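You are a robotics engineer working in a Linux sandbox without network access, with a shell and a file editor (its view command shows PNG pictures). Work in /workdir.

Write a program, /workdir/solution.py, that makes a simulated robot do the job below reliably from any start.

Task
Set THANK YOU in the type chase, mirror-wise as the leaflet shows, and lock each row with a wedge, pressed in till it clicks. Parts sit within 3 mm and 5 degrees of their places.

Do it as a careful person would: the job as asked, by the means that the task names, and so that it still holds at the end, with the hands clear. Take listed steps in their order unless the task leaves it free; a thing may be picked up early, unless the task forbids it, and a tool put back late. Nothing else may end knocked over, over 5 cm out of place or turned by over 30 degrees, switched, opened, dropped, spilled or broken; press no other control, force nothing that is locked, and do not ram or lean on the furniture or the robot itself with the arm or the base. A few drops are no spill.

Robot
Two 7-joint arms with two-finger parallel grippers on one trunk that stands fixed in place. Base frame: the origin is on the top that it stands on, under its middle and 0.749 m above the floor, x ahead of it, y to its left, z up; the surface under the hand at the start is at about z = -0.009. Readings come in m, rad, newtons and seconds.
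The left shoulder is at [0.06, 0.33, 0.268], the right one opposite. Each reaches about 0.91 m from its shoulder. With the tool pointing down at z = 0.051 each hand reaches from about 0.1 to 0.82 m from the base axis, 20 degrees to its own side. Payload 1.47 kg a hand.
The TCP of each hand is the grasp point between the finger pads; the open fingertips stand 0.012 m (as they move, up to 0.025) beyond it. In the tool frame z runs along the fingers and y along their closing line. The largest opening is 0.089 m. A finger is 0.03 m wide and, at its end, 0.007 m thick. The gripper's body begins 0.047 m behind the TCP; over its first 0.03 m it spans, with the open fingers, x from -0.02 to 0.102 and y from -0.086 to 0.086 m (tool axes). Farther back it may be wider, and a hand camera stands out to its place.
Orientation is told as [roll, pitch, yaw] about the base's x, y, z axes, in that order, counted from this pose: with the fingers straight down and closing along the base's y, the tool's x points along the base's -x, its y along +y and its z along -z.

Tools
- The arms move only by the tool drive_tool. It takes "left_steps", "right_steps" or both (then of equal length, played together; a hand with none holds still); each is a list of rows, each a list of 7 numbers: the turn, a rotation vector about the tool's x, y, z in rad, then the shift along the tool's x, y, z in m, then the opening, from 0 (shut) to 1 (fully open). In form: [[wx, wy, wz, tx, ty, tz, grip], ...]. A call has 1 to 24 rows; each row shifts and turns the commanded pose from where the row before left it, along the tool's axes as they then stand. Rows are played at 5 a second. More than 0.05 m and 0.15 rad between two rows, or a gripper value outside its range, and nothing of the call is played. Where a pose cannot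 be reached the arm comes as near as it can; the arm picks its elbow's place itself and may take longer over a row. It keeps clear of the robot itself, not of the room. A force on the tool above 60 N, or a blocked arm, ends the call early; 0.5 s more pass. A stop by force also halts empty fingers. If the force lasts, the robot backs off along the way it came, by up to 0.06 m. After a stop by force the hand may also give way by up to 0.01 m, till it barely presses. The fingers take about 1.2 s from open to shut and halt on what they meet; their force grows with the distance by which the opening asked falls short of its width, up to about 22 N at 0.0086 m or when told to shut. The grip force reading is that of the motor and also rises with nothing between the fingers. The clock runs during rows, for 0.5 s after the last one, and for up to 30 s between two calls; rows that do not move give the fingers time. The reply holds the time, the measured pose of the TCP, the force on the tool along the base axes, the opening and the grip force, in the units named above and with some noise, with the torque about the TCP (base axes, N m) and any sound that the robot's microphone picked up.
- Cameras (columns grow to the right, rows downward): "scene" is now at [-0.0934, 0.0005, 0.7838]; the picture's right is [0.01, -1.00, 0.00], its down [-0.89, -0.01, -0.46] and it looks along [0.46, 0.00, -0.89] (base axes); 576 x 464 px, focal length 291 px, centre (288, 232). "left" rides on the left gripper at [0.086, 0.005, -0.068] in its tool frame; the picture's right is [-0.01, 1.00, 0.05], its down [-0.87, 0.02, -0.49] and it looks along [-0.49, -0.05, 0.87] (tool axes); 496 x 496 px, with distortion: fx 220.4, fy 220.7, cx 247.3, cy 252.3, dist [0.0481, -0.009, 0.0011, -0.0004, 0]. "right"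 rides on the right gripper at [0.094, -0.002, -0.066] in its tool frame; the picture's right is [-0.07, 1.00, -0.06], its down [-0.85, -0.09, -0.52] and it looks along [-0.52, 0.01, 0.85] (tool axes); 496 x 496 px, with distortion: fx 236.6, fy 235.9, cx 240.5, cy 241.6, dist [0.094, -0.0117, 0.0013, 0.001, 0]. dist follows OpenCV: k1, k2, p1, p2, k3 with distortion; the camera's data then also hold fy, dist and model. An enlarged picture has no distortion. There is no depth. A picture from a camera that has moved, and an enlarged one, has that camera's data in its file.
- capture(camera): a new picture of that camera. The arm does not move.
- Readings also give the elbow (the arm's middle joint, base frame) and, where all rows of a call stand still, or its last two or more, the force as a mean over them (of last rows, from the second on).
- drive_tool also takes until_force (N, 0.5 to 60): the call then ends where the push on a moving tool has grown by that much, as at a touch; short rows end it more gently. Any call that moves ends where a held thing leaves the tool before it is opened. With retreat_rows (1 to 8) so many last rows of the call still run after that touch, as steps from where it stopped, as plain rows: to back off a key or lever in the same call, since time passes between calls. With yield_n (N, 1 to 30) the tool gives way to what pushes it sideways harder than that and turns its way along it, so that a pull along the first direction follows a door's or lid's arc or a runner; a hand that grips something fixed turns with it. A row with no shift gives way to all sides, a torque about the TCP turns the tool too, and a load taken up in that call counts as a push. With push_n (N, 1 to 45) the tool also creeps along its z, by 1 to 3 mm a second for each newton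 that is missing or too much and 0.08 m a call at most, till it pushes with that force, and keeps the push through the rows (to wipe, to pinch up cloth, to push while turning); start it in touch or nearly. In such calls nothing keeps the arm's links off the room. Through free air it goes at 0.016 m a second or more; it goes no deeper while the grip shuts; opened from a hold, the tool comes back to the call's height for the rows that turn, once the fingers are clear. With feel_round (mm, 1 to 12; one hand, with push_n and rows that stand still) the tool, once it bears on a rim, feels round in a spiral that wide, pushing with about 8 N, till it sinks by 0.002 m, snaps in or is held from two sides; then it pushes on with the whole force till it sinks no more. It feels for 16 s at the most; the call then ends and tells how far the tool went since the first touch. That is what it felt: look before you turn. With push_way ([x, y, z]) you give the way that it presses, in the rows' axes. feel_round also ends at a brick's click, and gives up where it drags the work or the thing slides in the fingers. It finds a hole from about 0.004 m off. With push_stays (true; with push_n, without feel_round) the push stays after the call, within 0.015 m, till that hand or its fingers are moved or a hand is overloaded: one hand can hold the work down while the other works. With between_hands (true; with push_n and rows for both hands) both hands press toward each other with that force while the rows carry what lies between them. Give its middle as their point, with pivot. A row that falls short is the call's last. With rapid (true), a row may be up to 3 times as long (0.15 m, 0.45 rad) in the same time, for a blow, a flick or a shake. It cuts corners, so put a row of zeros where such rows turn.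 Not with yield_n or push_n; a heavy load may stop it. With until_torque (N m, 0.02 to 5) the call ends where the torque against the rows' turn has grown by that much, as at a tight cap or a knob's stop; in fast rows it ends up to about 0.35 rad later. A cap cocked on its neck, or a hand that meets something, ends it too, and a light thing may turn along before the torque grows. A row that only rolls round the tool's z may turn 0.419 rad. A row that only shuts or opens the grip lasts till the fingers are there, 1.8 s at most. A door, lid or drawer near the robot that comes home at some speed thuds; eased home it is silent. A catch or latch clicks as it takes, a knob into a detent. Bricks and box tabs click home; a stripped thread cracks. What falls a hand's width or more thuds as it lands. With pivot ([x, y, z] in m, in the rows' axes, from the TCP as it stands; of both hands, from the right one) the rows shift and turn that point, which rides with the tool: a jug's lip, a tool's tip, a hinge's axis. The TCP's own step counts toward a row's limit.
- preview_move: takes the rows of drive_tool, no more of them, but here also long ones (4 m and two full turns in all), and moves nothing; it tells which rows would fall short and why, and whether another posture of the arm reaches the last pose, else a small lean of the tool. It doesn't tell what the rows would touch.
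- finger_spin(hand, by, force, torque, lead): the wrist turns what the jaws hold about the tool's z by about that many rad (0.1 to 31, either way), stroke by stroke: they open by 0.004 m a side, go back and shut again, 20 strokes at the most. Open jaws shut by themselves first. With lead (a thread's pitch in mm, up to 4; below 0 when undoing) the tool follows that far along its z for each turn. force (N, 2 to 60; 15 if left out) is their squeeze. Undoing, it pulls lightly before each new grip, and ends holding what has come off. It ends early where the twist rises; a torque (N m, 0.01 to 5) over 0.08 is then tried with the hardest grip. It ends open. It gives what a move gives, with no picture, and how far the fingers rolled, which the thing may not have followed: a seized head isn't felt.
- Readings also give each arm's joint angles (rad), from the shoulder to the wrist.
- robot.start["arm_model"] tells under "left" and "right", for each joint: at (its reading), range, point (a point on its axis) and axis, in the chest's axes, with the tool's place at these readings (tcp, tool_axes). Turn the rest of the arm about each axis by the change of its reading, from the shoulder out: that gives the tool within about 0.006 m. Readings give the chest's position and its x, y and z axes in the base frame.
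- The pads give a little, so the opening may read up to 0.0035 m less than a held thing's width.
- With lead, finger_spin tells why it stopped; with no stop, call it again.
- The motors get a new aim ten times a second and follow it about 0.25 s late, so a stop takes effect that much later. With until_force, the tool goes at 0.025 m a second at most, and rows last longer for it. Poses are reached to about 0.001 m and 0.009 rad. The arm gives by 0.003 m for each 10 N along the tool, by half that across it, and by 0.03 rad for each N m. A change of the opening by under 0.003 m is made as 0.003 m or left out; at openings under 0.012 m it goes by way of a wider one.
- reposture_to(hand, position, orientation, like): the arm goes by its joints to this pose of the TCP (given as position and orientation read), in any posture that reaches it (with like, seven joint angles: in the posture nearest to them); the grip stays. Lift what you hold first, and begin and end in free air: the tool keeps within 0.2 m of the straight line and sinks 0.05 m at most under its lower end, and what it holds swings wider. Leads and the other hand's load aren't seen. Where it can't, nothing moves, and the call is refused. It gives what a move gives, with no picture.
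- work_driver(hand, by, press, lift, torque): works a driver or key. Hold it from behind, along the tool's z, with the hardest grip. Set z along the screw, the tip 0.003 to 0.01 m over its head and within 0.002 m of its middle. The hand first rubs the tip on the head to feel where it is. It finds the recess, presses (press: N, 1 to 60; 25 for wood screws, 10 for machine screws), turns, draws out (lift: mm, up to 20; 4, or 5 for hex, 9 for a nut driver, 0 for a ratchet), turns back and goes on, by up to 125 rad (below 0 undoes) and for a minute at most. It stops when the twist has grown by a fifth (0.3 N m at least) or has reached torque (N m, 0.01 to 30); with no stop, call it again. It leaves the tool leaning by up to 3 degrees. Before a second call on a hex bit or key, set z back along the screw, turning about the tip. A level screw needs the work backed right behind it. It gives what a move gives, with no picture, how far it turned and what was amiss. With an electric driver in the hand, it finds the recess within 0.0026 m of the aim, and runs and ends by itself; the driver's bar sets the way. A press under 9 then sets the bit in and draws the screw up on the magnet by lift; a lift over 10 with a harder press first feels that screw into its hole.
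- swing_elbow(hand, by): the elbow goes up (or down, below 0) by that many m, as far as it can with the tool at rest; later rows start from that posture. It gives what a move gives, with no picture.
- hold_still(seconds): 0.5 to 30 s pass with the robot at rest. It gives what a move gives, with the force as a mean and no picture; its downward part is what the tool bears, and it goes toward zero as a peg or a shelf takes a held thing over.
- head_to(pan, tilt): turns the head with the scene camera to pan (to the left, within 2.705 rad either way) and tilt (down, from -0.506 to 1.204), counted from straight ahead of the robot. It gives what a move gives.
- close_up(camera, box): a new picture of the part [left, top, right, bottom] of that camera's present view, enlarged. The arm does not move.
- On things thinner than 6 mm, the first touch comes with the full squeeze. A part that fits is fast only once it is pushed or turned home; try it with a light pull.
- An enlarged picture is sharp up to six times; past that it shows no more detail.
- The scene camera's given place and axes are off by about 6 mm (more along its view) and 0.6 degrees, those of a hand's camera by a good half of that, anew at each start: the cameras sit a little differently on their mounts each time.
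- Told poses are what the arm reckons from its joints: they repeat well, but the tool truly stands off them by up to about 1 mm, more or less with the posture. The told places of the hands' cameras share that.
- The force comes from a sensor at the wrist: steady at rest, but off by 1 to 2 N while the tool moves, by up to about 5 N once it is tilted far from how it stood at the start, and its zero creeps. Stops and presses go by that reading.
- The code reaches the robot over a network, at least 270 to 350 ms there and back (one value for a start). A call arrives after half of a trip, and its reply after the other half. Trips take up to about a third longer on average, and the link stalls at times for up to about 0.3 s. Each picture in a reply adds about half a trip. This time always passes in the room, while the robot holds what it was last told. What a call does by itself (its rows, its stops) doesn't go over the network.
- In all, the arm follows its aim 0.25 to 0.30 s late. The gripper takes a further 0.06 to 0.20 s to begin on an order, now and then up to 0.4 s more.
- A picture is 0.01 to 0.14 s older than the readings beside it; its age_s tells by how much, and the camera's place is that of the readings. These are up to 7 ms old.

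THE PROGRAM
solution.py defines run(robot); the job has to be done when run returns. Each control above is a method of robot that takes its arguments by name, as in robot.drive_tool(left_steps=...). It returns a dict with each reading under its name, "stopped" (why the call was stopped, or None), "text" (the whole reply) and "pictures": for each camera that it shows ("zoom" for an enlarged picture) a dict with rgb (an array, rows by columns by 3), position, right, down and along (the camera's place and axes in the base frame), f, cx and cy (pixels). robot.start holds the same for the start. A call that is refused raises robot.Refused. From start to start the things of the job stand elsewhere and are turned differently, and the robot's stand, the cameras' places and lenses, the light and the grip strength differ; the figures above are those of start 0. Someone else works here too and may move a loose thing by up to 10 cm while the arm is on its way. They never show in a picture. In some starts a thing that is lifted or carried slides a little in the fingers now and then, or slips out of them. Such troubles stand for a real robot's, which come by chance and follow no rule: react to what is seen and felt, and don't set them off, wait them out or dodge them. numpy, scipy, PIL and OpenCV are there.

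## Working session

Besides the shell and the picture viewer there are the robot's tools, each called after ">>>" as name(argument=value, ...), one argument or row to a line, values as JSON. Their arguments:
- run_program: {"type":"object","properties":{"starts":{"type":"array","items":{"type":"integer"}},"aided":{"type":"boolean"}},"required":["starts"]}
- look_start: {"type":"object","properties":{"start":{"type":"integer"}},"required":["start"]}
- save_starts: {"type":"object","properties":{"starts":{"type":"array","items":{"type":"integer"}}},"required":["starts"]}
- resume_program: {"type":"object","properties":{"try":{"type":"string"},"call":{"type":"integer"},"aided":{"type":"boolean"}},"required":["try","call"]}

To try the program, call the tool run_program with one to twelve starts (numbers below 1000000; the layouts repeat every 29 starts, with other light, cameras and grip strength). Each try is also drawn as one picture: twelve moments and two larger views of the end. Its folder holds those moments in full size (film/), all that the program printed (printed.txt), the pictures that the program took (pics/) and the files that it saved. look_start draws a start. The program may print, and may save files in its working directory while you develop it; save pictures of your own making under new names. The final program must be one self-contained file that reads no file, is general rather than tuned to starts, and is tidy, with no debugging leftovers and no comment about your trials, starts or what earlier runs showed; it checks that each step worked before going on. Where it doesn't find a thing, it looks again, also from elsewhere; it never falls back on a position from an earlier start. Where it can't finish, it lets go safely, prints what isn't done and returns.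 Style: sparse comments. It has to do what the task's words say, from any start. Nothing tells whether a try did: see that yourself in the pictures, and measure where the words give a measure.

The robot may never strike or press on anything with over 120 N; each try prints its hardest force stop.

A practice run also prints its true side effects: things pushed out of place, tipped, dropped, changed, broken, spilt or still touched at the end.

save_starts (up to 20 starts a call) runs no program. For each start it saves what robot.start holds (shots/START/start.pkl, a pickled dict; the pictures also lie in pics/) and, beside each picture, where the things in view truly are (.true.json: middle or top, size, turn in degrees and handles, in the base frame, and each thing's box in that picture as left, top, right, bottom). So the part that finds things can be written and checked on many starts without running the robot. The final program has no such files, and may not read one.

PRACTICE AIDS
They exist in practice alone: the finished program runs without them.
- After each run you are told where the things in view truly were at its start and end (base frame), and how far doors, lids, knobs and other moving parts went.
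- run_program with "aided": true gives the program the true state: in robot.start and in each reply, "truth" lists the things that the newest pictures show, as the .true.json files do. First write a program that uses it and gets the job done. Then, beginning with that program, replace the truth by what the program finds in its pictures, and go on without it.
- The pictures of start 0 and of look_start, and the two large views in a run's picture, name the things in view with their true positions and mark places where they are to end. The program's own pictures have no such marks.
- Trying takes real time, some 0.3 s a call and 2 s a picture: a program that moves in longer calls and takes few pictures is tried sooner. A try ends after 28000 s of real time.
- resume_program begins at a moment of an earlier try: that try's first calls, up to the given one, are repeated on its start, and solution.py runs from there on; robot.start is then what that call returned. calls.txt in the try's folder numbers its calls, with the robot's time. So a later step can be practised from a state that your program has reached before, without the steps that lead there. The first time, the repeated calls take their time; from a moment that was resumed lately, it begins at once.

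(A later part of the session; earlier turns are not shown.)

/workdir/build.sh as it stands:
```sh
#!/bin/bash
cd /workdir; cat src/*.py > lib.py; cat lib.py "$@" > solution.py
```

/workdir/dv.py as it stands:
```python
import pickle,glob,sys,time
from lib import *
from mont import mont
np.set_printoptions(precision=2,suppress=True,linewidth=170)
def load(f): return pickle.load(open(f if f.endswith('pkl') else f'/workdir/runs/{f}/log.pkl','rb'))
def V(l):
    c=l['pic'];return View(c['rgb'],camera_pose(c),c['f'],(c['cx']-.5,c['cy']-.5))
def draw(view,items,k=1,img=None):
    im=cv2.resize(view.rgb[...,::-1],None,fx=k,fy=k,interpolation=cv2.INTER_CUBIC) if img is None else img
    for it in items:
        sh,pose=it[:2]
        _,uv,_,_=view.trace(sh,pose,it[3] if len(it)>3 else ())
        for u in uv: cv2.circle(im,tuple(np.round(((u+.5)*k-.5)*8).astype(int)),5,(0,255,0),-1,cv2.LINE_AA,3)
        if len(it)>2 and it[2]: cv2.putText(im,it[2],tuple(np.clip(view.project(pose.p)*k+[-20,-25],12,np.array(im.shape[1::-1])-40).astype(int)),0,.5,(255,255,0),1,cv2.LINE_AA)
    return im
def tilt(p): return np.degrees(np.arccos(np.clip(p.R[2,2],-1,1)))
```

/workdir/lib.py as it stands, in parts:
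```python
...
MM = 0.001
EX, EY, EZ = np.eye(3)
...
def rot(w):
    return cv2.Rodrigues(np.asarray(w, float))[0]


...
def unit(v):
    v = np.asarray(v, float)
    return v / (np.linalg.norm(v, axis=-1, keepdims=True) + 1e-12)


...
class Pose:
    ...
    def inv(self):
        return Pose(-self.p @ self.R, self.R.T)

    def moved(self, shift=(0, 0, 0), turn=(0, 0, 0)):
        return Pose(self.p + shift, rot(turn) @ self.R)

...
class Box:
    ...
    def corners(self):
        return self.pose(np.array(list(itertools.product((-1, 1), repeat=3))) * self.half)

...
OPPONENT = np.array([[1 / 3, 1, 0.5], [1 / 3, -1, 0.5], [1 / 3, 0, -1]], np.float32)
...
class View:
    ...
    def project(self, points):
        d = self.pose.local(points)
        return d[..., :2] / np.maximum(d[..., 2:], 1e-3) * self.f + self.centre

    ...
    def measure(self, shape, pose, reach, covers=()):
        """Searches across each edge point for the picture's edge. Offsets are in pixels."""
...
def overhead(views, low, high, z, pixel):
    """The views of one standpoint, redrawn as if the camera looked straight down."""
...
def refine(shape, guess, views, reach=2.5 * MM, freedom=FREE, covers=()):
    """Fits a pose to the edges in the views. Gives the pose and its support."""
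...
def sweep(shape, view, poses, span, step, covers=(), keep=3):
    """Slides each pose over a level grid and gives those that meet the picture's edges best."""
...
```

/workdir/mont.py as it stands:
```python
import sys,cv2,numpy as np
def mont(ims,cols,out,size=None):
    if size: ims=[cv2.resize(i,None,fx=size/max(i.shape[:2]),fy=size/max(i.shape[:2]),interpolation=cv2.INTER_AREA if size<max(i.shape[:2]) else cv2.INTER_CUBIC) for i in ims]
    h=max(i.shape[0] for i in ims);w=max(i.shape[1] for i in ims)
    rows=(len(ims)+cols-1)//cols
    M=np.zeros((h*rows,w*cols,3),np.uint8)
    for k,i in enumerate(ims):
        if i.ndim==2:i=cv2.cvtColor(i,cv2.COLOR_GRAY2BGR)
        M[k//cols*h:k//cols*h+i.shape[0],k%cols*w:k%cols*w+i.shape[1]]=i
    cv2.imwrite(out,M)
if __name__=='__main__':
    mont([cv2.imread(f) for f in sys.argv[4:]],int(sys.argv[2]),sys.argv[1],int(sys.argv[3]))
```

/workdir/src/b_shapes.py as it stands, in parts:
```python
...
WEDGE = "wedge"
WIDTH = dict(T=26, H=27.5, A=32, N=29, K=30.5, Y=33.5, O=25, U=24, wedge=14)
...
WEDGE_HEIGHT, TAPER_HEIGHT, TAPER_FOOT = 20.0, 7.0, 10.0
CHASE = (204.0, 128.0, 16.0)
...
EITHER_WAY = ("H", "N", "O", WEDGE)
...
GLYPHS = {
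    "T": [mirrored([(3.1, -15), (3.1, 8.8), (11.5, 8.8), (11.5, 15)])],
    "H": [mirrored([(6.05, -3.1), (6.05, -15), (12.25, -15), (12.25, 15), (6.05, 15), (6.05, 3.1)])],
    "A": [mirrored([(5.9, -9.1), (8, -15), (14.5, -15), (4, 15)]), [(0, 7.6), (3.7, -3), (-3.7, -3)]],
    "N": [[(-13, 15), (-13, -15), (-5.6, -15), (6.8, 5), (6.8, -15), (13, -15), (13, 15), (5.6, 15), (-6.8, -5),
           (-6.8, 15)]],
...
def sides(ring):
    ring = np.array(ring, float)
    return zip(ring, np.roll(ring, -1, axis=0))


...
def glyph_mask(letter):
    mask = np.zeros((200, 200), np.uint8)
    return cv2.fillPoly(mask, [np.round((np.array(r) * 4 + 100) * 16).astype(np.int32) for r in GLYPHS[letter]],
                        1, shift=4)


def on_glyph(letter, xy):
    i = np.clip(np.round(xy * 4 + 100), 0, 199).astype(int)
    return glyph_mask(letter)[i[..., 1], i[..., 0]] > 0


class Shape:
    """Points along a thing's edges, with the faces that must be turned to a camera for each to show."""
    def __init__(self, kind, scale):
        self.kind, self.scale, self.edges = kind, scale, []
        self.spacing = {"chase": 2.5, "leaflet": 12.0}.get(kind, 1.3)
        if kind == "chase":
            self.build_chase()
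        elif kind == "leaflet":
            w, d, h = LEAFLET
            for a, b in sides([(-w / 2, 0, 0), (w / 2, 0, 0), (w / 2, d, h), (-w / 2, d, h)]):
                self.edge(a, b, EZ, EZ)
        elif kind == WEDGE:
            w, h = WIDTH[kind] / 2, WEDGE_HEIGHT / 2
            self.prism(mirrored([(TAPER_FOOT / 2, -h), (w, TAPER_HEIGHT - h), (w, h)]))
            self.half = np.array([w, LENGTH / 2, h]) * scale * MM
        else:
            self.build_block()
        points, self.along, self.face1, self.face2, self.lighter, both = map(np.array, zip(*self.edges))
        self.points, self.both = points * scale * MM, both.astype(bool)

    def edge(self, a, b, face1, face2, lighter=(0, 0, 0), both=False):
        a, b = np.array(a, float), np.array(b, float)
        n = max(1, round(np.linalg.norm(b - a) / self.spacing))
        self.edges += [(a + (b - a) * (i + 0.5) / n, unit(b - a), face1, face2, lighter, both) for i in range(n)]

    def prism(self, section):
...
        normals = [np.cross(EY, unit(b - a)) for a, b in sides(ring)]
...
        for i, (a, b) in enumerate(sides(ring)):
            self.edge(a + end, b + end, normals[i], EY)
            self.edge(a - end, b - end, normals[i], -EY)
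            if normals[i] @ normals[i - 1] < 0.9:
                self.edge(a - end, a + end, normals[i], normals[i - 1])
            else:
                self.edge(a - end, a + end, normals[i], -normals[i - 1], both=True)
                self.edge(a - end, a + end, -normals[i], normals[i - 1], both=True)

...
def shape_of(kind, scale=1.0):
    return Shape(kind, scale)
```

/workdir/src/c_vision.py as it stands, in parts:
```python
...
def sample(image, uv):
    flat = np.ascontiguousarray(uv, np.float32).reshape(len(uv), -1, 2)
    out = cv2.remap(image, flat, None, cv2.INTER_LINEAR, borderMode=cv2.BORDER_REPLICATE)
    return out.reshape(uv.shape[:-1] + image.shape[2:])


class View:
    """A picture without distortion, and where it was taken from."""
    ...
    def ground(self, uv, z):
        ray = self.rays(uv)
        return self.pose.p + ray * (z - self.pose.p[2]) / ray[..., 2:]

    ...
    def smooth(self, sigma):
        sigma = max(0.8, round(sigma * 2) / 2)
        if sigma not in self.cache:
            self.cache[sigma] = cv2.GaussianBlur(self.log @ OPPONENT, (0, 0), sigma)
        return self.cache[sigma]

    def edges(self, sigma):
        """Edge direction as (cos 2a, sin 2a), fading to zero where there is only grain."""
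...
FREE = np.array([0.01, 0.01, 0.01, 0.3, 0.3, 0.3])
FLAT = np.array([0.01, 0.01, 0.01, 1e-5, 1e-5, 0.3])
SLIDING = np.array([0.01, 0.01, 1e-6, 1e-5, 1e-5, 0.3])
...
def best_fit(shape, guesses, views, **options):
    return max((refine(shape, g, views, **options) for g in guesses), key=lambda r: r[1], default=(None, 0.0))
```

View /tmp/m.png

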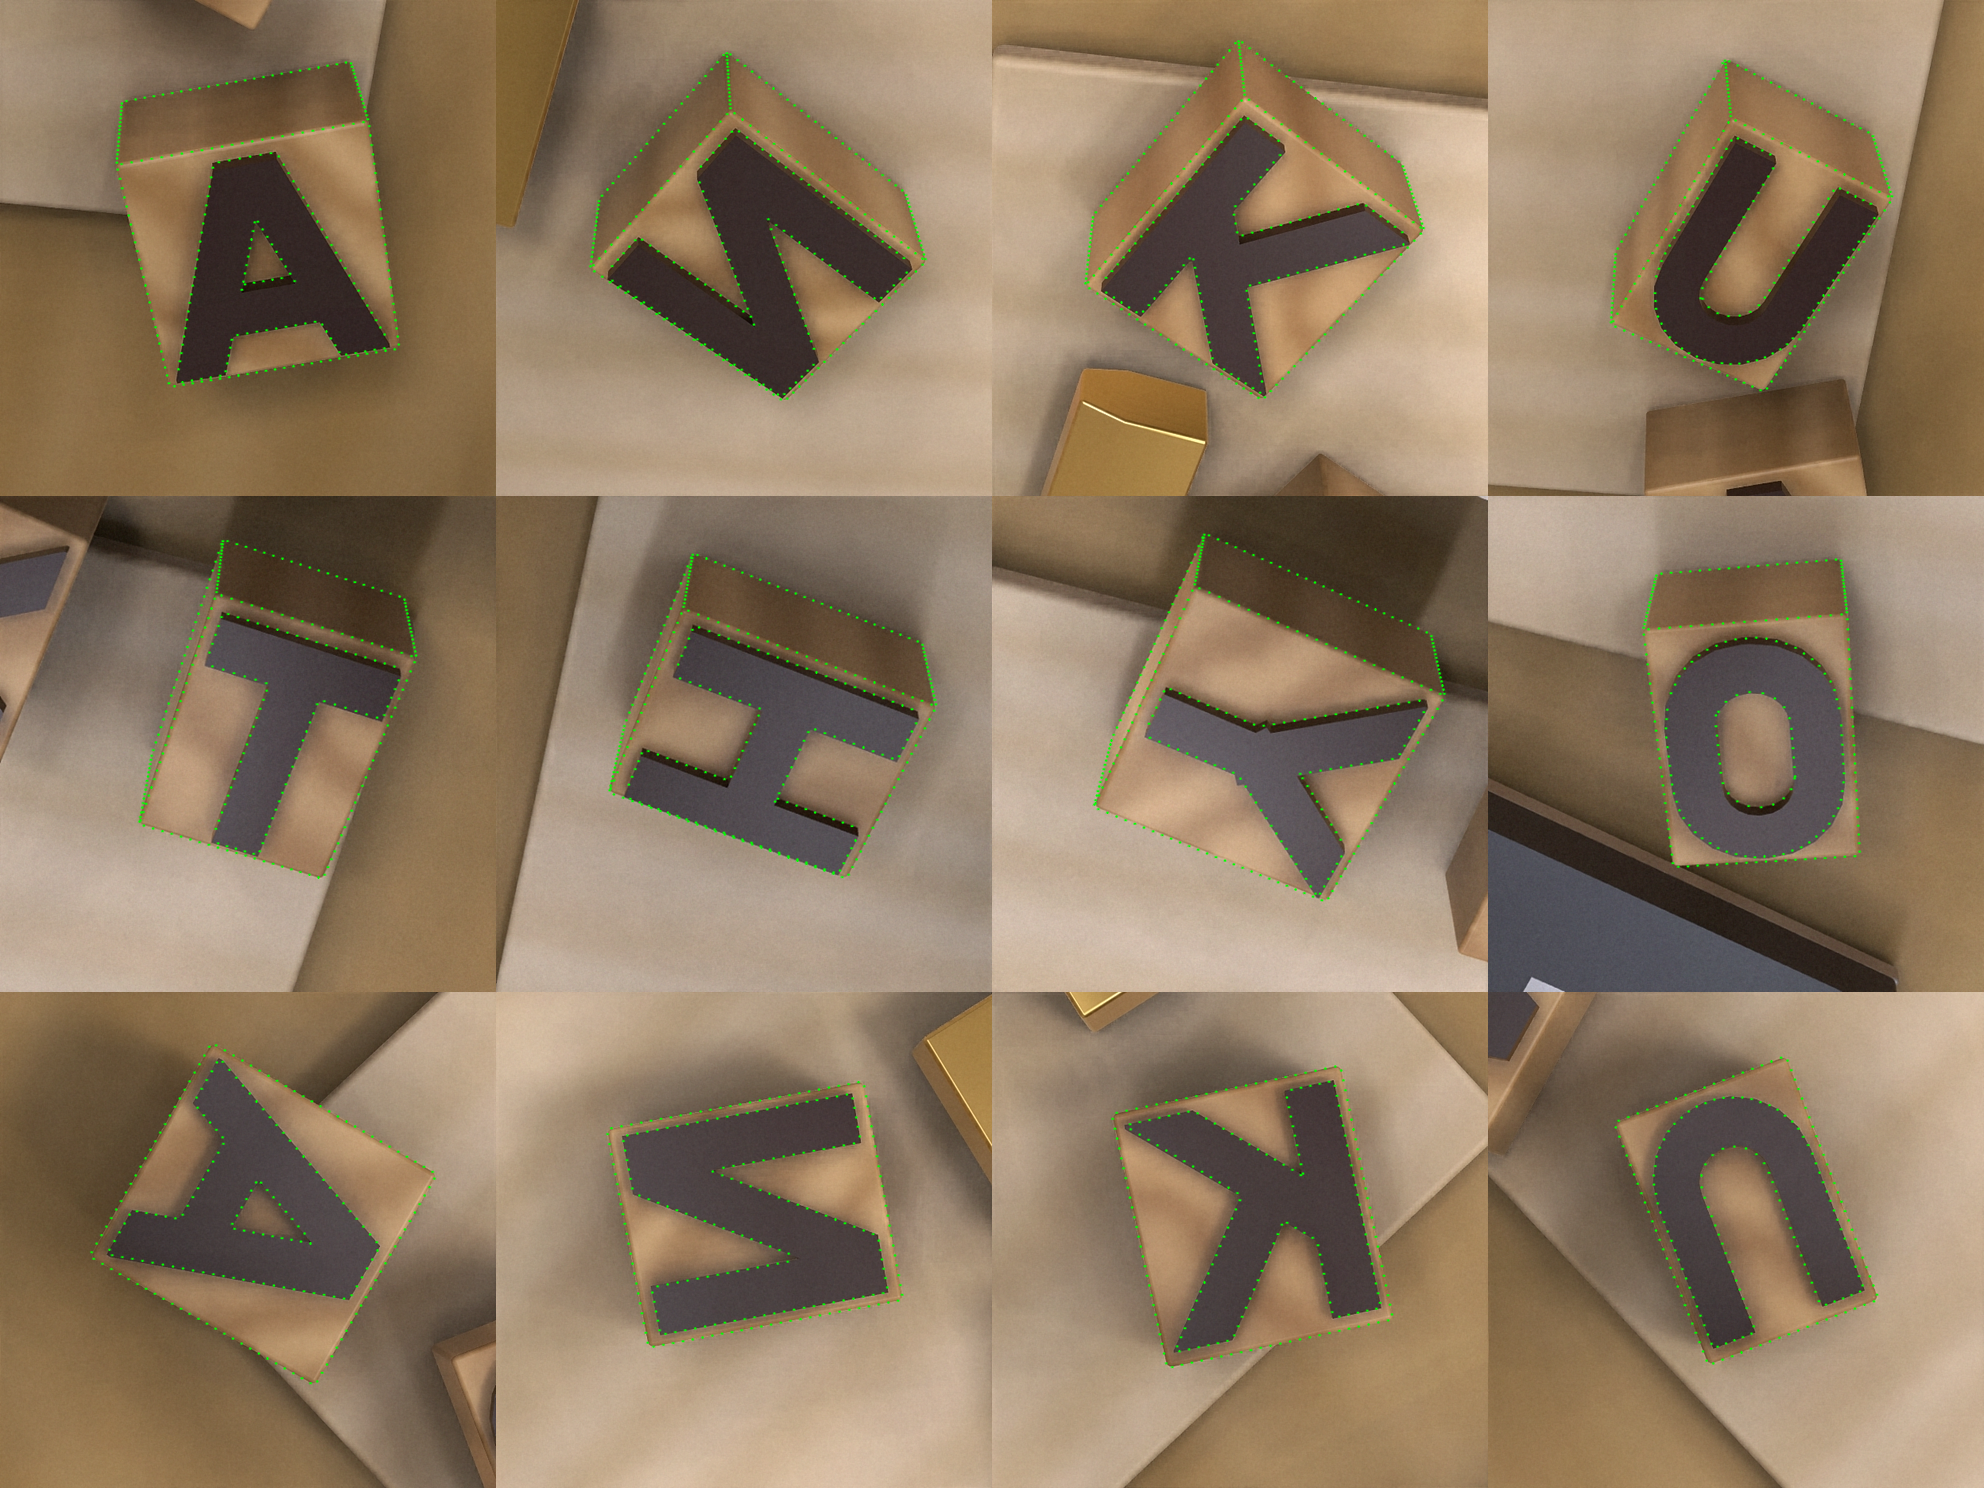

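```bash
cd /workdir && python3 - <<'E'
import re
s=open('src/b_shapes.py').read()
s=s.replace("LENGTH, BODY, RELIEF = 34.0, 21.0, 2.4","LENGTH, BODY, RELIEF, BEVEL = 34.0, 20.4, 3.0, 0.15")
s=s.replace("""        ring = [(x, 0, z) for x, z in section]
""","""        ring = [(x - BEVEL * np.sign(x), 0, z - BEVEL * np.sign(z)) for x, z in section]
""").replace("end = EY * LENGTH / 2","end = EY * (LENGTH / 2 - BEVEL)")
open('src/b_shapes.py','w').write(s)
E
./build.sh; cat > /tmp/a.py <<'E'
import sys;sys.path.insert(0,'/workdir')
from dv import *
import lib,json
from scipy.optimize import minimize
L=load('006_start0');truth={t['name']:t for l in L for t in l['truth']}
D=[]
for l in [l for l in L if len(l['tag'])==1]:
    tr=truth[f"letter {l['tag']} block"];v=V(l);sh=Shape(l['tag'].upper(),1.034)
    g=sweep(sh,v,[Pose(tr['centre'],rot(EZ*np.radians(tr['yaw'])))],.008,.0015)
    D.append((l['tag'].upper(),v,refine(sh,g[0],[v])[0]))
def cost(D):
    c=[]
    for k,v,p in D:
        sh=Shape(k,1.034);p,s=refine(sh,p,[v],reach=.001);m=v.measure(sh,p,.0008);c.append(np.mean(np.log1p(m[3]**2)*m[4]))
    return np.mean(c)
def f(x):
    lib.BODY,lib.RELIEF,lib.BEVEL=x;return cost(D)
x0=np.array([20.4,3,.15]);r=minimize(f,x0,method='Nelder-Mead',options=dict(maxfev=50,initial_simplex=x0+np.vstack([np.zeros(3),np.diag([.3,.3,.1])])));print(r.x,r.fun)
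D=[]
for n in('009','012','017'):
    c=json.load(open(f'runs/004_start0/pics/{n}_zoom.json'));c['rgb']=cv2.imread(f'runs/004_start0/pics/{n}_zoom.png')[...,::-1].copy();v=V(dict(pic=c));sh=Shape(WEDGE,1.034)
    res=[]
    for yaw in(109,289):
        g=sweep(sh,v,[Pose([.292,.165,.006],rot(EZ*np.radians(yaw))@rot(EY*np.pi/2))],.008,.0015)
        res.append(refine(sh,g[0],[v]))
    print([(round(s,2),p.p*1e3,tilt(p)) for p,s in res]);D.append((WEDGE,v,max(res,key=lambda r:r[1])[0]))
def f(x):
    lib.TAPER_HEIGHT,lib.TAPER_FOOT,lib.BEVEL,lib.WEDGE_HEIGHT,lib.WIDTH[WEDGE]=x;return cost(D)
x0=np.array([7,10,.15,20,14]);r=minimize(f,x0,method='Nelder-Mead',options=dict(maxfev=150,initial_simplex=x0+np.vstack([np.zeros(5),np.diag([.5,.5,.1,.2,.2])])));print(r.x,r.fun)
f(r.x);print([refine(Shape(WEDGE,1.034),p,[v])[1] for k,v,p in D])
E
python3 /tmp/a.py
cat > /tmp/b.py <<'E'
import sys;sys.path.insert(0,'/workdir')
from dv import *
for f in sorted(glob.glob('runs/007_start*/log.pkl')):
    L=load(f);T=L[0]['truth'];top=overhead([V(l) for l in L],(.02,-.56),(.7,.56),.02,.001)
    def col(p): 
        u=top.project(np.array(p)).astype(int);return np.median((top.log[u[1]-3:u[1]+4,u[0]-3:u[0]+4]@OPPONENT).reshape(-1,3),0)
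    c=T[0];P=Pose([*c['centre'][:2],c['foot_top_z'][1]],rot(EZ*np.radians(c['yaw'])))
    w=col(P([0,.028,-.01]));print(f,'floor',w,'frame',col(P([.07,-.03,0]))-w,'table',col([.13,.1,0])-w,'arm',col([.15,.4,0.02])-w)
    print('   ',*[(t['name'][:6],col([*t['centre'][:2],t['foot_top_z'][1]])-w) for t in T if 'wedge' in t['name'] or 'right type' in t['name']])
E
python3 /tmp/b.py | sed 's/array//g'
```

```text
[20.66  2.89  0.07] 0.33864536725634486
[(0.81, array([285.99, 166.88,   8.09]), np.float64(90.08018716501664)), (0.93, array([286.26, 167.1 ,   7.52]), np.float64(89.77533218381565))]
[(0.71, array([289.82, 160.59,   4.48]), np.float64(77.65273087446998)), (0.95, array([289.89, 160.65,   6.34]), np.float64(88.5836866587384))]
[(0.93, array([293.58, 169.23,   7.11]), np.float64(99.62731593697245)), (0.96, array([293.6 , 169.4 ,   6.09]), np.float64(89.20488897391459))]
[ 7.39  9.1   0.25 20.11 13.97] 0.18035886144771196
[0.9449252006768151, 0.9629066611985442, 0.9702218114699477]
runs/007_start1/log.pkl floor [5.41 0.   0.01] frame [-0.76 -0.01 -0.02] table [-0.65  0.24  0.31] arm [-0.01  0.02  0.02]
    ('lockin', ([-0.23,  0.24,  0.67], dtype=float32)) ('lockin', ([-0.25,  0.24,  0.67], dtype=float32)) ('right ', ([-0.19,  0.14,  0.25], dtype=float32))
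runs/007_start10/log.pkl floor [5.35 0.03 0.04] frame [-0.74 -0.   -0.04] table [-0.63  0.18  0.57] arm [-0.07  0.03  0.03]
    ('lockin', ([-0.42,  0.19,  0.66], dtype=float32)) ('lockin', ([-0.73,  0.23,  0.61], dtype=float32)) ('right ', ([-0.22,  0.11,  0.28], dtype=float32))
runs/007_start12/log.pkl floor [ 4.61 -0.09 -0.09] frame [ 0.07 -0.   -0.01] table [0.29 0.13 0.38] arm [0.68 0.04 0.05]
    ('lockin', ([-0.06,  0.34,  0.72], dtype=float32)) ('lockin', ([0.33, 0.13, 0.25], dtype=float32)) ('right ', ([0.63, 0.12, 0.22], dtype=float32))
runs/007_start3/log.pkl floor [ 5.22 -0.01 -0.02] frame [-0.89 -0.   -0.  ] table [-0.45  0.14  0.4 ] arm [-0.03  0.02  0.04]
    ('lockin', ([-0.22,  0.13,  0.63], dtype=float32)) ('lockin', ([-0.71,  0.18,  0.68], dtype=float32)) ('right ', ([-0.22,  0.1 ,  0.28], dtype=float32))
runs/007_start4/log.pkl floor [ 5.05 -0.08 -0.02] frame [-0.58 -0.   -0.04] table [-0.56  0.12  0.29] arm [0.18 0.   0.02]
    ('lockin', ([-0.27,  0.18,  0.61], dtype=float32)) ('lockin', ([-0.59,  0.2 ,  0.63], dtype=float32)) ('right ', ([-0.04,  0.09,  0.26], dtype=float32))
runs/007_start5/log.pkl floor [ 4.9  -0.03  0.04] frame [-0.48 -0.01 -0.03] table [-0.08  0.15  0.26] arm [0.28 0.02 0.02]
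    ('lockin', ([-0.5 ,  0.19,  0.66], dtype=float32)) ('lockin', ([-0.28,  0.17,  0.64], dtype=float32)) ('right ', ([0.12, 0.09, 0.23], dtype=float32))
```

```bash
cd /workdir && python3 - <<'E'
s=open('src/b_shapes.py').read()
s=s.replace("34.0, 20.4, 3.0, 0.15","34.0, 20.5, 2.9, 0.15").replace("20.0, 7.0, 10.0","20.0, 7.4, 9.0")
s=s.replace("""            for a, b in sides([(-w / 2, 0, 0), (w / 2, 0, 0), (w / 2, d, h), (-w / 2, d, h)]):
                self.edge(a, b, EZ, EZ)
""","""            foot = [(-w / 2, d / 5, h / 5), (-w / 2, 0, 0), (w / 2, 0, 0), (w / 2, d / 5, h / 5)]
            for a, b in itertools.pairwise(foot):
                self.edge(a, b, EZ, EZ)
""").replace('"leaflet": 12.0','"leaflet": 6.0')
open('src/b_shapes.py','w').write(s)
E
cat > src/d_find.py <<'E'


# ---------------------------------------------------------------- finding things

WORK_LOW, WORK_HIGH = np.array([0.04, -0.54]), np.array([0.64, 0.46])
FACES = [rot(w) for w in (0 * EX, EY * np.pi / 2, -EY * np.pi / 2, EX * np.pi / 2, -EX * np.pi / 2, EX * np.pi)]
ANGLES = np.radians(np.arange(0, 360, 5))
POLAR = np.linspace(0.15, 2.5, 14)[:, None, None] * np.stack([np.cos(ANGLES), np.sin(ANGLES)], -1)


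def disc(radius):
    return cv2.getStructuringElement(cv2.MORPH_ELLIPSE, (2 * round(radius) + 1,) * 2)


def peaks_of(image, apart, least):
    v, u = np.nonzero((image >= ndimage.maximum_filter(image, 2 * round(apart) + 1)) & (image > least))
    return np.column_stack([u, v])[np.argsort(-image[v, u])]


def colour_at(view, points):
    return np.median(sample(view.smooth(1), view.project(np.reshape(points, (1, -1, 3))))[0], axis=0)


def covered(view, points, grow=0):
    hull = cv2.convexHull(np.round(view.project(points)).astype(np.int32))
    mask = cv2.fillConvexPoly(np.zeros(view.valid.shape, np.uint8), hull, 1)
    return cv2.dilate(mask, disc(grow)) > 0


def chase_box(pose, scale):
    half = np.array(CHASE) / 2 * scale * MM
    return Box(pose.moved(-half[2] * EZ), half)


def find_chase(top, white, z, scales):
    """Gives the chase's pose at height z, its scale and its support."""
    colour = top.smooth(1.5) - white
    grey = (np.linalg.norm(colour[..., 1:], axis=-1) < 0.16) & (colour[..., 0] < -0.3) & top.valid
    pixel = top.pixel(EZ * z)
    best = (None, 1.0, 0.0)
    for uv in peaks_of(cv2.GaussianBlur(np.float32(grey), (0, 0), 0.05 / pixel), 0.03 / pixel, 0.25)[:6]:
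        for scale in scales:
            shape = shape_of("chase", scale)
            poses = [Pose(top.ground(uv, z), rot(EZ * a)) for a in np.radians(np.arange(0, 360, 3))]
            pose, _ = best_fit(shape, sweep(shape, top, poses, 0.04, 0.005, keep=2), [top], reach=8 * MM, freedom=FLAT)
            if pose is None:
                continue
            pose, support = refine(shape, pose, [top], 3 * MM, FLAT)
            if support > best[2]:
                ratio = (top.pose.p[2] - z) / (top.pose.p[2] - pose.p[2])
                best = (Pose(top.ground(top.project(pose.p), z), pose.R), scale * ratio, support)
        if best[2] > 0.7:
            break
    return best


def bare_top(top, white, chase):
    """The part of the picture that shows the wooden work top and the flat things on it."""
    colour = top.smooth(1.5) - white
    on_chase = covered(top, chase.corners(), 3)
    wood = np.uint8((colour[..., 1] + colour[..., 2] > 0.17) & top.valid | on_chase)
    labels, _ = ndimage.label(cv2.morphologyEx(wood, cv2.MORPH_OPEN, disc(3)))
    others, _ = ndimage.label(labels != np.bincount(labels[on_chase]).argmax())
    small = np.bincount(others.ravel()) * top.pixel(chase.pose.p) ** 2 < 0.004
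    return cv2.morphologyEx(np.uint8((others == 0) | small[others]), cv2.MORPH_CLOSE, disc(8)) > 0


def find_leaflet(top, bare, z):
    outline = View(np.uint8(np.dstack([bare * 150 + 50] * 3)), top.pose, top.f, top.centre)
    shape = shape_of("leaflet")
    poses = [Pose((x, y, z), rot(EZ * a)) for x in (0.38, 0.5, 0.62) for y in np.arange(-0.3, 0.31, 0.12)
             for a in np.radians(np.arange(-130, -49, 2))]
    pose, support = best_fit(shape, sweep(shape, outline, poses, 0.06, 0.008), [outline], reach=15 * MM,
                             freedom=SLIDING)
    return pose if support > 0.35 else None


def whitened(points):
    middle = points.mean(0)
    spread, axes = np.linalg.eigh(np.cov(points.T))
    return middle, axes * np.sqrt(np.maximum(spread, 1e-12)) @ axes.T


@functools.cache
def glyph_signature(letter):
    middle, root = whitened((np.argwhere(glyph_mask(letter))[:, ::-1] - 100) / 4)
    pattern = ndimage.gaussian_filter(on_glyph(letter, middle + POLAR @ root) * 1.0, 0.7, mode=("nearest", "wrap"))
    return middle, root, np.stack([np.roll(pattern, i, 1) for i in range(len(ANGLES))])


def read_glyph(top, blob, z, scale):
    """Matches a dark blob to the letters under any slant. Gives (letter, pose) guesses."""
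    flip = np.array([1, -1])
    centre, root = whitened(np.argwhere(blob)[:, ::-1] * flip)
    pattern = sample(np.float32(blob), (centre + POLAR @ root) * flip)
    pattern = ndimage.gaussian_filter(pattern, 0.7, mode=("nearest", "wrap"))
    misfit = {k: ((glyph_signature(k)[2] - pattern) ** 2).mean((1, 2)) for k in GLYPHS}
    point = top.ground(centre * flip, z)
    ray = unit(point - top.pose.p)
    for letter in sorted(GLYPHS, key=lambda k: misfit[k].min())[:2]:
        cost = misfit[letter]
        middle, own, _ = glyph_signature(letter)
        dips = np.nonzero((cost <= np.roll(cost, 1)) & (cost < np.roll(cost, -1))
                          & (cost < min(0.085, min(m.min() for m in misfit.values()) + 0.025)))[0]
        if letter == "O" and len(dips):
            dips = np.arange(0, 36, 3)
        for angle in ANGLES[dips[dips < 36] if letter in EITHER_WAY else dips]:
            across, up = root @ rot(EZ * angle)[:2, :2] @ np.linalg.inv(own)
            level = np.outer(EX, up) - np.outer(EY, across)
            u, s, vt = np.linalg.svd(level - np.outer(ray, ray @ level), full_matrices=False)
            slant = np.outer(ray, vt[1]) * np.sqrt(1 - (s[1] / s[0]) ** 2)
            for axes in (level, u * s / s[0] @ vt + slant, u * s / s[0] @ vt - slant):
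                a, _, b = np.linalg.svd(axes, full_matrices=False)
                R = np.column_stack([a @ b, np.cross(*(a @ b).T)])
                if R[2, 2] > -0.3:
                    yield letter, Pose(point - R @ np.r_[middle, BODY / 2] * scale * MM, R)


def find_letters(top, allowed, z, scale, views=None):
    """Blocks whose raised letter shows at about height z, as (support, letter, pose)."""
    pixel = top.pixel(EZ * z)
    warmth = cv2.GaussianBlur(top.log @ np.float32([2.5, 0, -1.5]), (0, 0), 0.5 * MM / pixel)
    ink = cv2.morphologyEx(warmth, cv2.MORPH_BLACKHAT, disc(8 * MM / pixel))
    deepest = cv2.dilate(cv2.erode(ink, disc(1.5 * MM / pixel)), disc(7 * MM / pixel))
    found, taken = [], ~allowed
    for share in (0.55, 0.72):
        mask = np.uint8(ink > np.maximum(0.35, share * deepest))
        labels, _ = ndimage.label(cv2.morphologyEx(mask, cv2.MORPH_OPEN, disc(1.2 * MM / pixel)))
        areas = np.bincount(labels.ravel()) * (pixel / scale / MM) ** 2
        for label in np.nonzero((areas > 90) & (areas < 850))[0]:
            blob = labels == label
            if taken[blob].mean() > 0.5:
                continue
            guesses = [(k, g) for k, pose in read_glyph(top, blob, z, scale)
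                       for g in sweep(shape_of(k, scale), top, [pose], 1.5 * MM, 1.5 * MM)]
            freedom = FREE * (1, 1, 1 if views else 0.05, 1, 1, 1)
            fits = [(*refine(shape_of(k, scale), g, views or [top], 3 * MM, freedom), k) for k, g in guesses]
            if fits:
                pose, _, letter = max(fits, key=lambda f: f[1])
                pose, support = refine(shape_of(letter, scale), pose, views or [top], 2 * MM, freedom)
                if support > 0.55:
                    found.append((support, letter, pose))
                    taken = taken | blob
    return found


def lumps(top, allowed, z):
    """Places with edges in several directions, as a small thing has."""
    pixel = top.pixel(EZ * z)
    field = top.edges(1.0) * (allowed & (cv2.erode(np.uint8(top.valid), disc(3)) > 0))[..., None]
    size = np.linalg.norm(field, axis=-1)
    spread = cv2.GaussianBlur(np.dstack([size, field]) * size[..., None], (0, 0), 11 * MM / pixel)
    mixed = spread[..., 0] - np.linalg.norm(spread[..., 1:], axis=-1)
    return [top.ground(uv, z) for uv in peaks_of(mixed * allowed, 8 * MM / pixel, 25 * pixel)]


def resting_fit(shape, top, point, faces, views, covers=(), span=14 * MM, freedom=FREE):
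    """The best fit of a shape that lies on one of the faces near a point."""
    guesses = []
    for face in faces:
        poses = [Pose(point, rot(EZ * a) @ face) for a in ANGLES[::2]]
        guesses += sweep(shape, top, poses, span, 2 * MM, covers, keep=4)
    pose, _ = best_fit(shape, guesses, views, reach=3.5 * MM, freedom=freedom, covers=covers)
    return (None, 0.0) if pose is None else refine(shape, pose, views, 2 * MM, freedom, covers)


def is_brass(view, pose, white):
    spots = np.array(list(itertools.product((-3, 0, 3), (-10, -5, 0, 5, 10), (-5, 0, 5)))) * MM
    _, red, yellow = colour_at(view, pose(spots)) - white
    return yellow > 0.4 and yellow - red > 0.26
E
./build.sh; cat > t_survey.py <<'E'
from dv import *
ims=[]
for f in sorted(sum([glob.glob(f'runs/{a}*/log.pkl') for a in sys.argv[1:]],[])):
    L=[l for l in load(f) if l['cam']=='scene'][:7];T=L[0]['truth'];t0=time.time();vs=[V(l) for l in L]
    white=colour_at(vs[0],[[.06,s*.33,z] for s in(1,-1) for z in np.linspace(.15,.3,12)])
    top=overhead(vs,WORK_LOW-.1,WORK_HIGH+.1,0,.0015)
    ch,s,sup=find_chase(top,white,.011,(.93,1.,1.07));t1=time.time()
    print(f,'chase',ch.p*1e3,np.degrees(ch.yaw).round(1),round(s*204,1),round(sup,2),'true',T[0]['centre'],T[0]['yaw'],T[0]['size'][0])
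    off=ch.p-[*T[0]['centre'][:2],T[0]['foot_top_z'][1]]
    bare=bare_top(top,white,chase_box(ch,s));lf=find_leaflet(top,bare,-.005);t2=time.time()
    tl=[t for t in T if t['name']=='type leaflet'][0];print('  leaflet',lf and ((lf([0,.0965,0])-off-tl['centre'])[:2]*1e3,np.degrees(lf.yaw)-tl['yaw']))
    fine=overhead(vs,WORK_LOW,WORK_HIGH,.02,.0007)
    uv=top.project(fine.ground(np.dstack(np.indices(fine.valid.shape)[::-1]),0))
    allowed=sample(np.uint8(bare),uv)>0
    F=find_letters(fine,allowed,.025,s);t3=time.time()
    o=''
    for sup,k,p in F:
        t=[t for t in T if t['name']==f'letter {k.lower()} block'];e=(p.p-off-t[0]['centre'])*1e3 if t else [99,99]
        o+=f"{k} {sup:.2f} e{np.hypot(*e[:2]):.0f} y{(np.degrees(p.yaw)-t[0]['yaw']+90)%180-90 if t else 0:.0f} t{tilt(p):.0f}/{t and t[0]['tilt']} | "
        allowed&=~covered(fine,Box(p,shape_of(k,s).half).corners(),3)
    print('  ',len(F),o)
    allowed&=~covered(fine,chase_box(ch,s).corners(),3);allowed=cv2.erode(np.uint8(allowed),disc(2))>0
    W=[];lm=lumps(fine,allowed,.009)
    for i,pt in enumerate(lm[:16]):
        p,sup=resting_fit(shape_of(WEDGE,s),fine,pt,FACES[1:2],[fine],freedom=FREE*(1,1,.05,1,1,1))
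        d=min((np.hypot(*(p.p-off-t['centre'])[:2])*1e3,t['name'][7:9]) for t in T if 'wedge' in t['name'] or 'block' in t['name'])
        W.append((sup,p,is_brass(fine,p,white),i,d))
    print('  ',len(lm),[(i,round(sup,2),int(b),int(d[0]),d[1]) for sup,p,b,i,d in sorted(W,key=lambda w:-w[0])[:7]],np.diff([t0,t1,t2,t3,time.time()]))
    im=draw(top,[(shape_of('chase',s),ch)]+([(shape_of('leaflet'),lf)] if lf else [])+[(shape_of(k,s),p,k) for _,k,p in F])
    im[~bare]=im[~bare]//2+np.uint8([80,0,0])
    for t in T:
        if 'basket' in t['name']:
            c=Box(Pose(np.array(t['centre'])+off,rot(EZ*np.radians(t['yaw']))),np.array(t['size'])/2).corners();c[:,2]=-.005
            cv2.polylines(im,[cv2.convexHull(top.project(c).astype(np.int32))],True,(0,0,255))
    ims.append(im)
mont(ims,2 if len(ims)<7 else 3,'/tmp/m.png',800 if len(ims)<7 else 600)
E
python3 t_survey.py 007
```

```text
runs/007_start1/log.pkl chase [253.65  40.33  11.  ] 133.6 215.6 0.92 true [0.255, 0.046, 0.0] 133.0 0.214
  leaflet (array([ 7.24, -0.01]), np.float64(0.36952249118559166))
   8 Y 0.79 e3 y0 t2/0 | K 0.79 e0 y-0 t15/14 | U 0.77 e2 y0 t1/0 | H 0.80 e2 y-1 t1/0 | A 0.78 e2 y-0 t1/0 | T 0.77 e2 y1 t20/19 | N 0.80 e2 y0 t1/0 | O 0.76 e1 y-1 t0/0 | 
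   60 [(0, 0.82, 1, 3, ' w'), (1, 0.79, 1, 1, ' w'), (4, 0.79, 1, 2, ' w'), (6, 0.7, 1, 1, ' w'), (5, 0.59, 0, 95, 't '), (2, 0.59, 0, 40, 'n '), (7, 0.57, 0, 98, 'k ')] [2.66 0.33 1.5  0.66]
runs/007_start10/log.pkl chase [742.8 194.   11. ] -99.2 203.7 0.44 true [0.232, -0.001, 0.007] -94.0 0.209
  leaflet (array([-495.51, -188.17]), np.float64(-0.3777088584396324))
   8 N 0.76 e533 y1 t6/0 | K 0.82 e532 y1 t4/0 | H 0.78 e536 y1 t4/0 | O 0.76 e536 y-0 t2/0 | U 0.79 e538 y1 t3/0 | A 0.71 e538 y1 t3/0 | T 0.72 e538 y1 t2/0 | Y 0.71 e539 y0 t4/0 | 
   56 [(0, 0.86, 1, 495, 't '), (3, 0.85, 1, 495, 't '), (1, 0.77, 1, 437, 't '), (6, 0.59, 1, 434, 't '), (4, 0.58, 0, 321, 't '), (12, 0.57, 0, 343, 'y '), (14, 0.54, 0, 277, 'y ')] [2.79 0.31 1.41 0.65]
runs/007_start12/log.pkl chase [ 317.8  -118.41   11.  ] 115.2 214.1 0.93 true [0.297, -0.124, 0.008] 116.0 0.215
  leaflet (array([ 4.74, -3.79]), np.float64(-1.1353669121695305))
   7 A 0.83 e4 y-1 t1/0 | T 0.79 e3 y-0 t1/0 | N 0.80 e3 y-1 t0/0 | K 0.75 e5 y0 t1/0 | H 0.85 e5 y-1 t1/0 | O 0.80 e3 y-0 t1/0 | U 0.81 e5 y-0 t1/0 | 
   47 [(1, 0.84, 1, 3, ' w'), (0, 0.66, 1, 1, ' w'), (3, 0.64, 1, 2, ' w'), (2, 0.62, 0, 305, 'h '), (12, 0.6, 0, 35, 't '), (4, 0.56, 0, 41, ' w'), (10, 0.55, 0, 108, 't ')] [2.63 0.3  1.37 0.64]
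runs/007_start3/log.pkl chase [771.99 569.93  11.  ] -11.7 190.2 0.61 true [0.249, -0.043, 0.006] -11.0 0.205
  leaflet None
   0 
   0 [] [2.43 0.31 0.89 0.21]
runs/007_start4/log.pkl chase [771.86  87.86  11.  ] -10.2 189.8 0.56 true [0.289, -0.031, 0.003] -95.0 0.206
  leaflet (array([-484.96, -111.9 ]), np.float64(0.6498423547262462))
   8 K 0.63 e502 y4 t17/18 | N 0.73 e508 y2 t14/13 | T 0.65 e504 y2 t7/0 | O 0.71 e497 y5 t6/0 | H 0.77 e496 y3 t7/0 | Y 0.66 e503 y0 t29/13 | A 0.65 e497 y3 t6/0 | U 0.70 e507 y-1 t6/0 | 
   49 [(0, 0.85, 1, 413, 'u '), (1, 0.81, 1, 430, 'a '), (15, 0.63, 0, 499, 'u '), (8, 0.6, 1, 408, 'u '), (4, 0.59, 1, 432, 'a '), (3, 0.58, 0, 524, 'a '), (2, 0.56, 0, 466, 'u ')] [2.32 0.31 1.48 0.66]
runs/007_start5/log.pkl chase [366.62 -54.28  11.  ] -159.4 208.0 0.92 true [0.373, -0.052, 0.002] -159.0 0.206Traceback (most recent call last):
  File "/workdir/t_survey.py", line 11, in <module>
    tl=[t for t in T if t['name']=='type leaflet'][0];print('  leaflet',lf and ((lf([0,.0965,0])-off-tl['centre'])[:2]*1e3,np.degrees(lf.yaw)-tl['yaw']))
       ~~~~~~~~~~~~~~~~~~~~~~~~~~~~~~~~~~~~~~~~~~~^^^
IndexError: list index out of range
```

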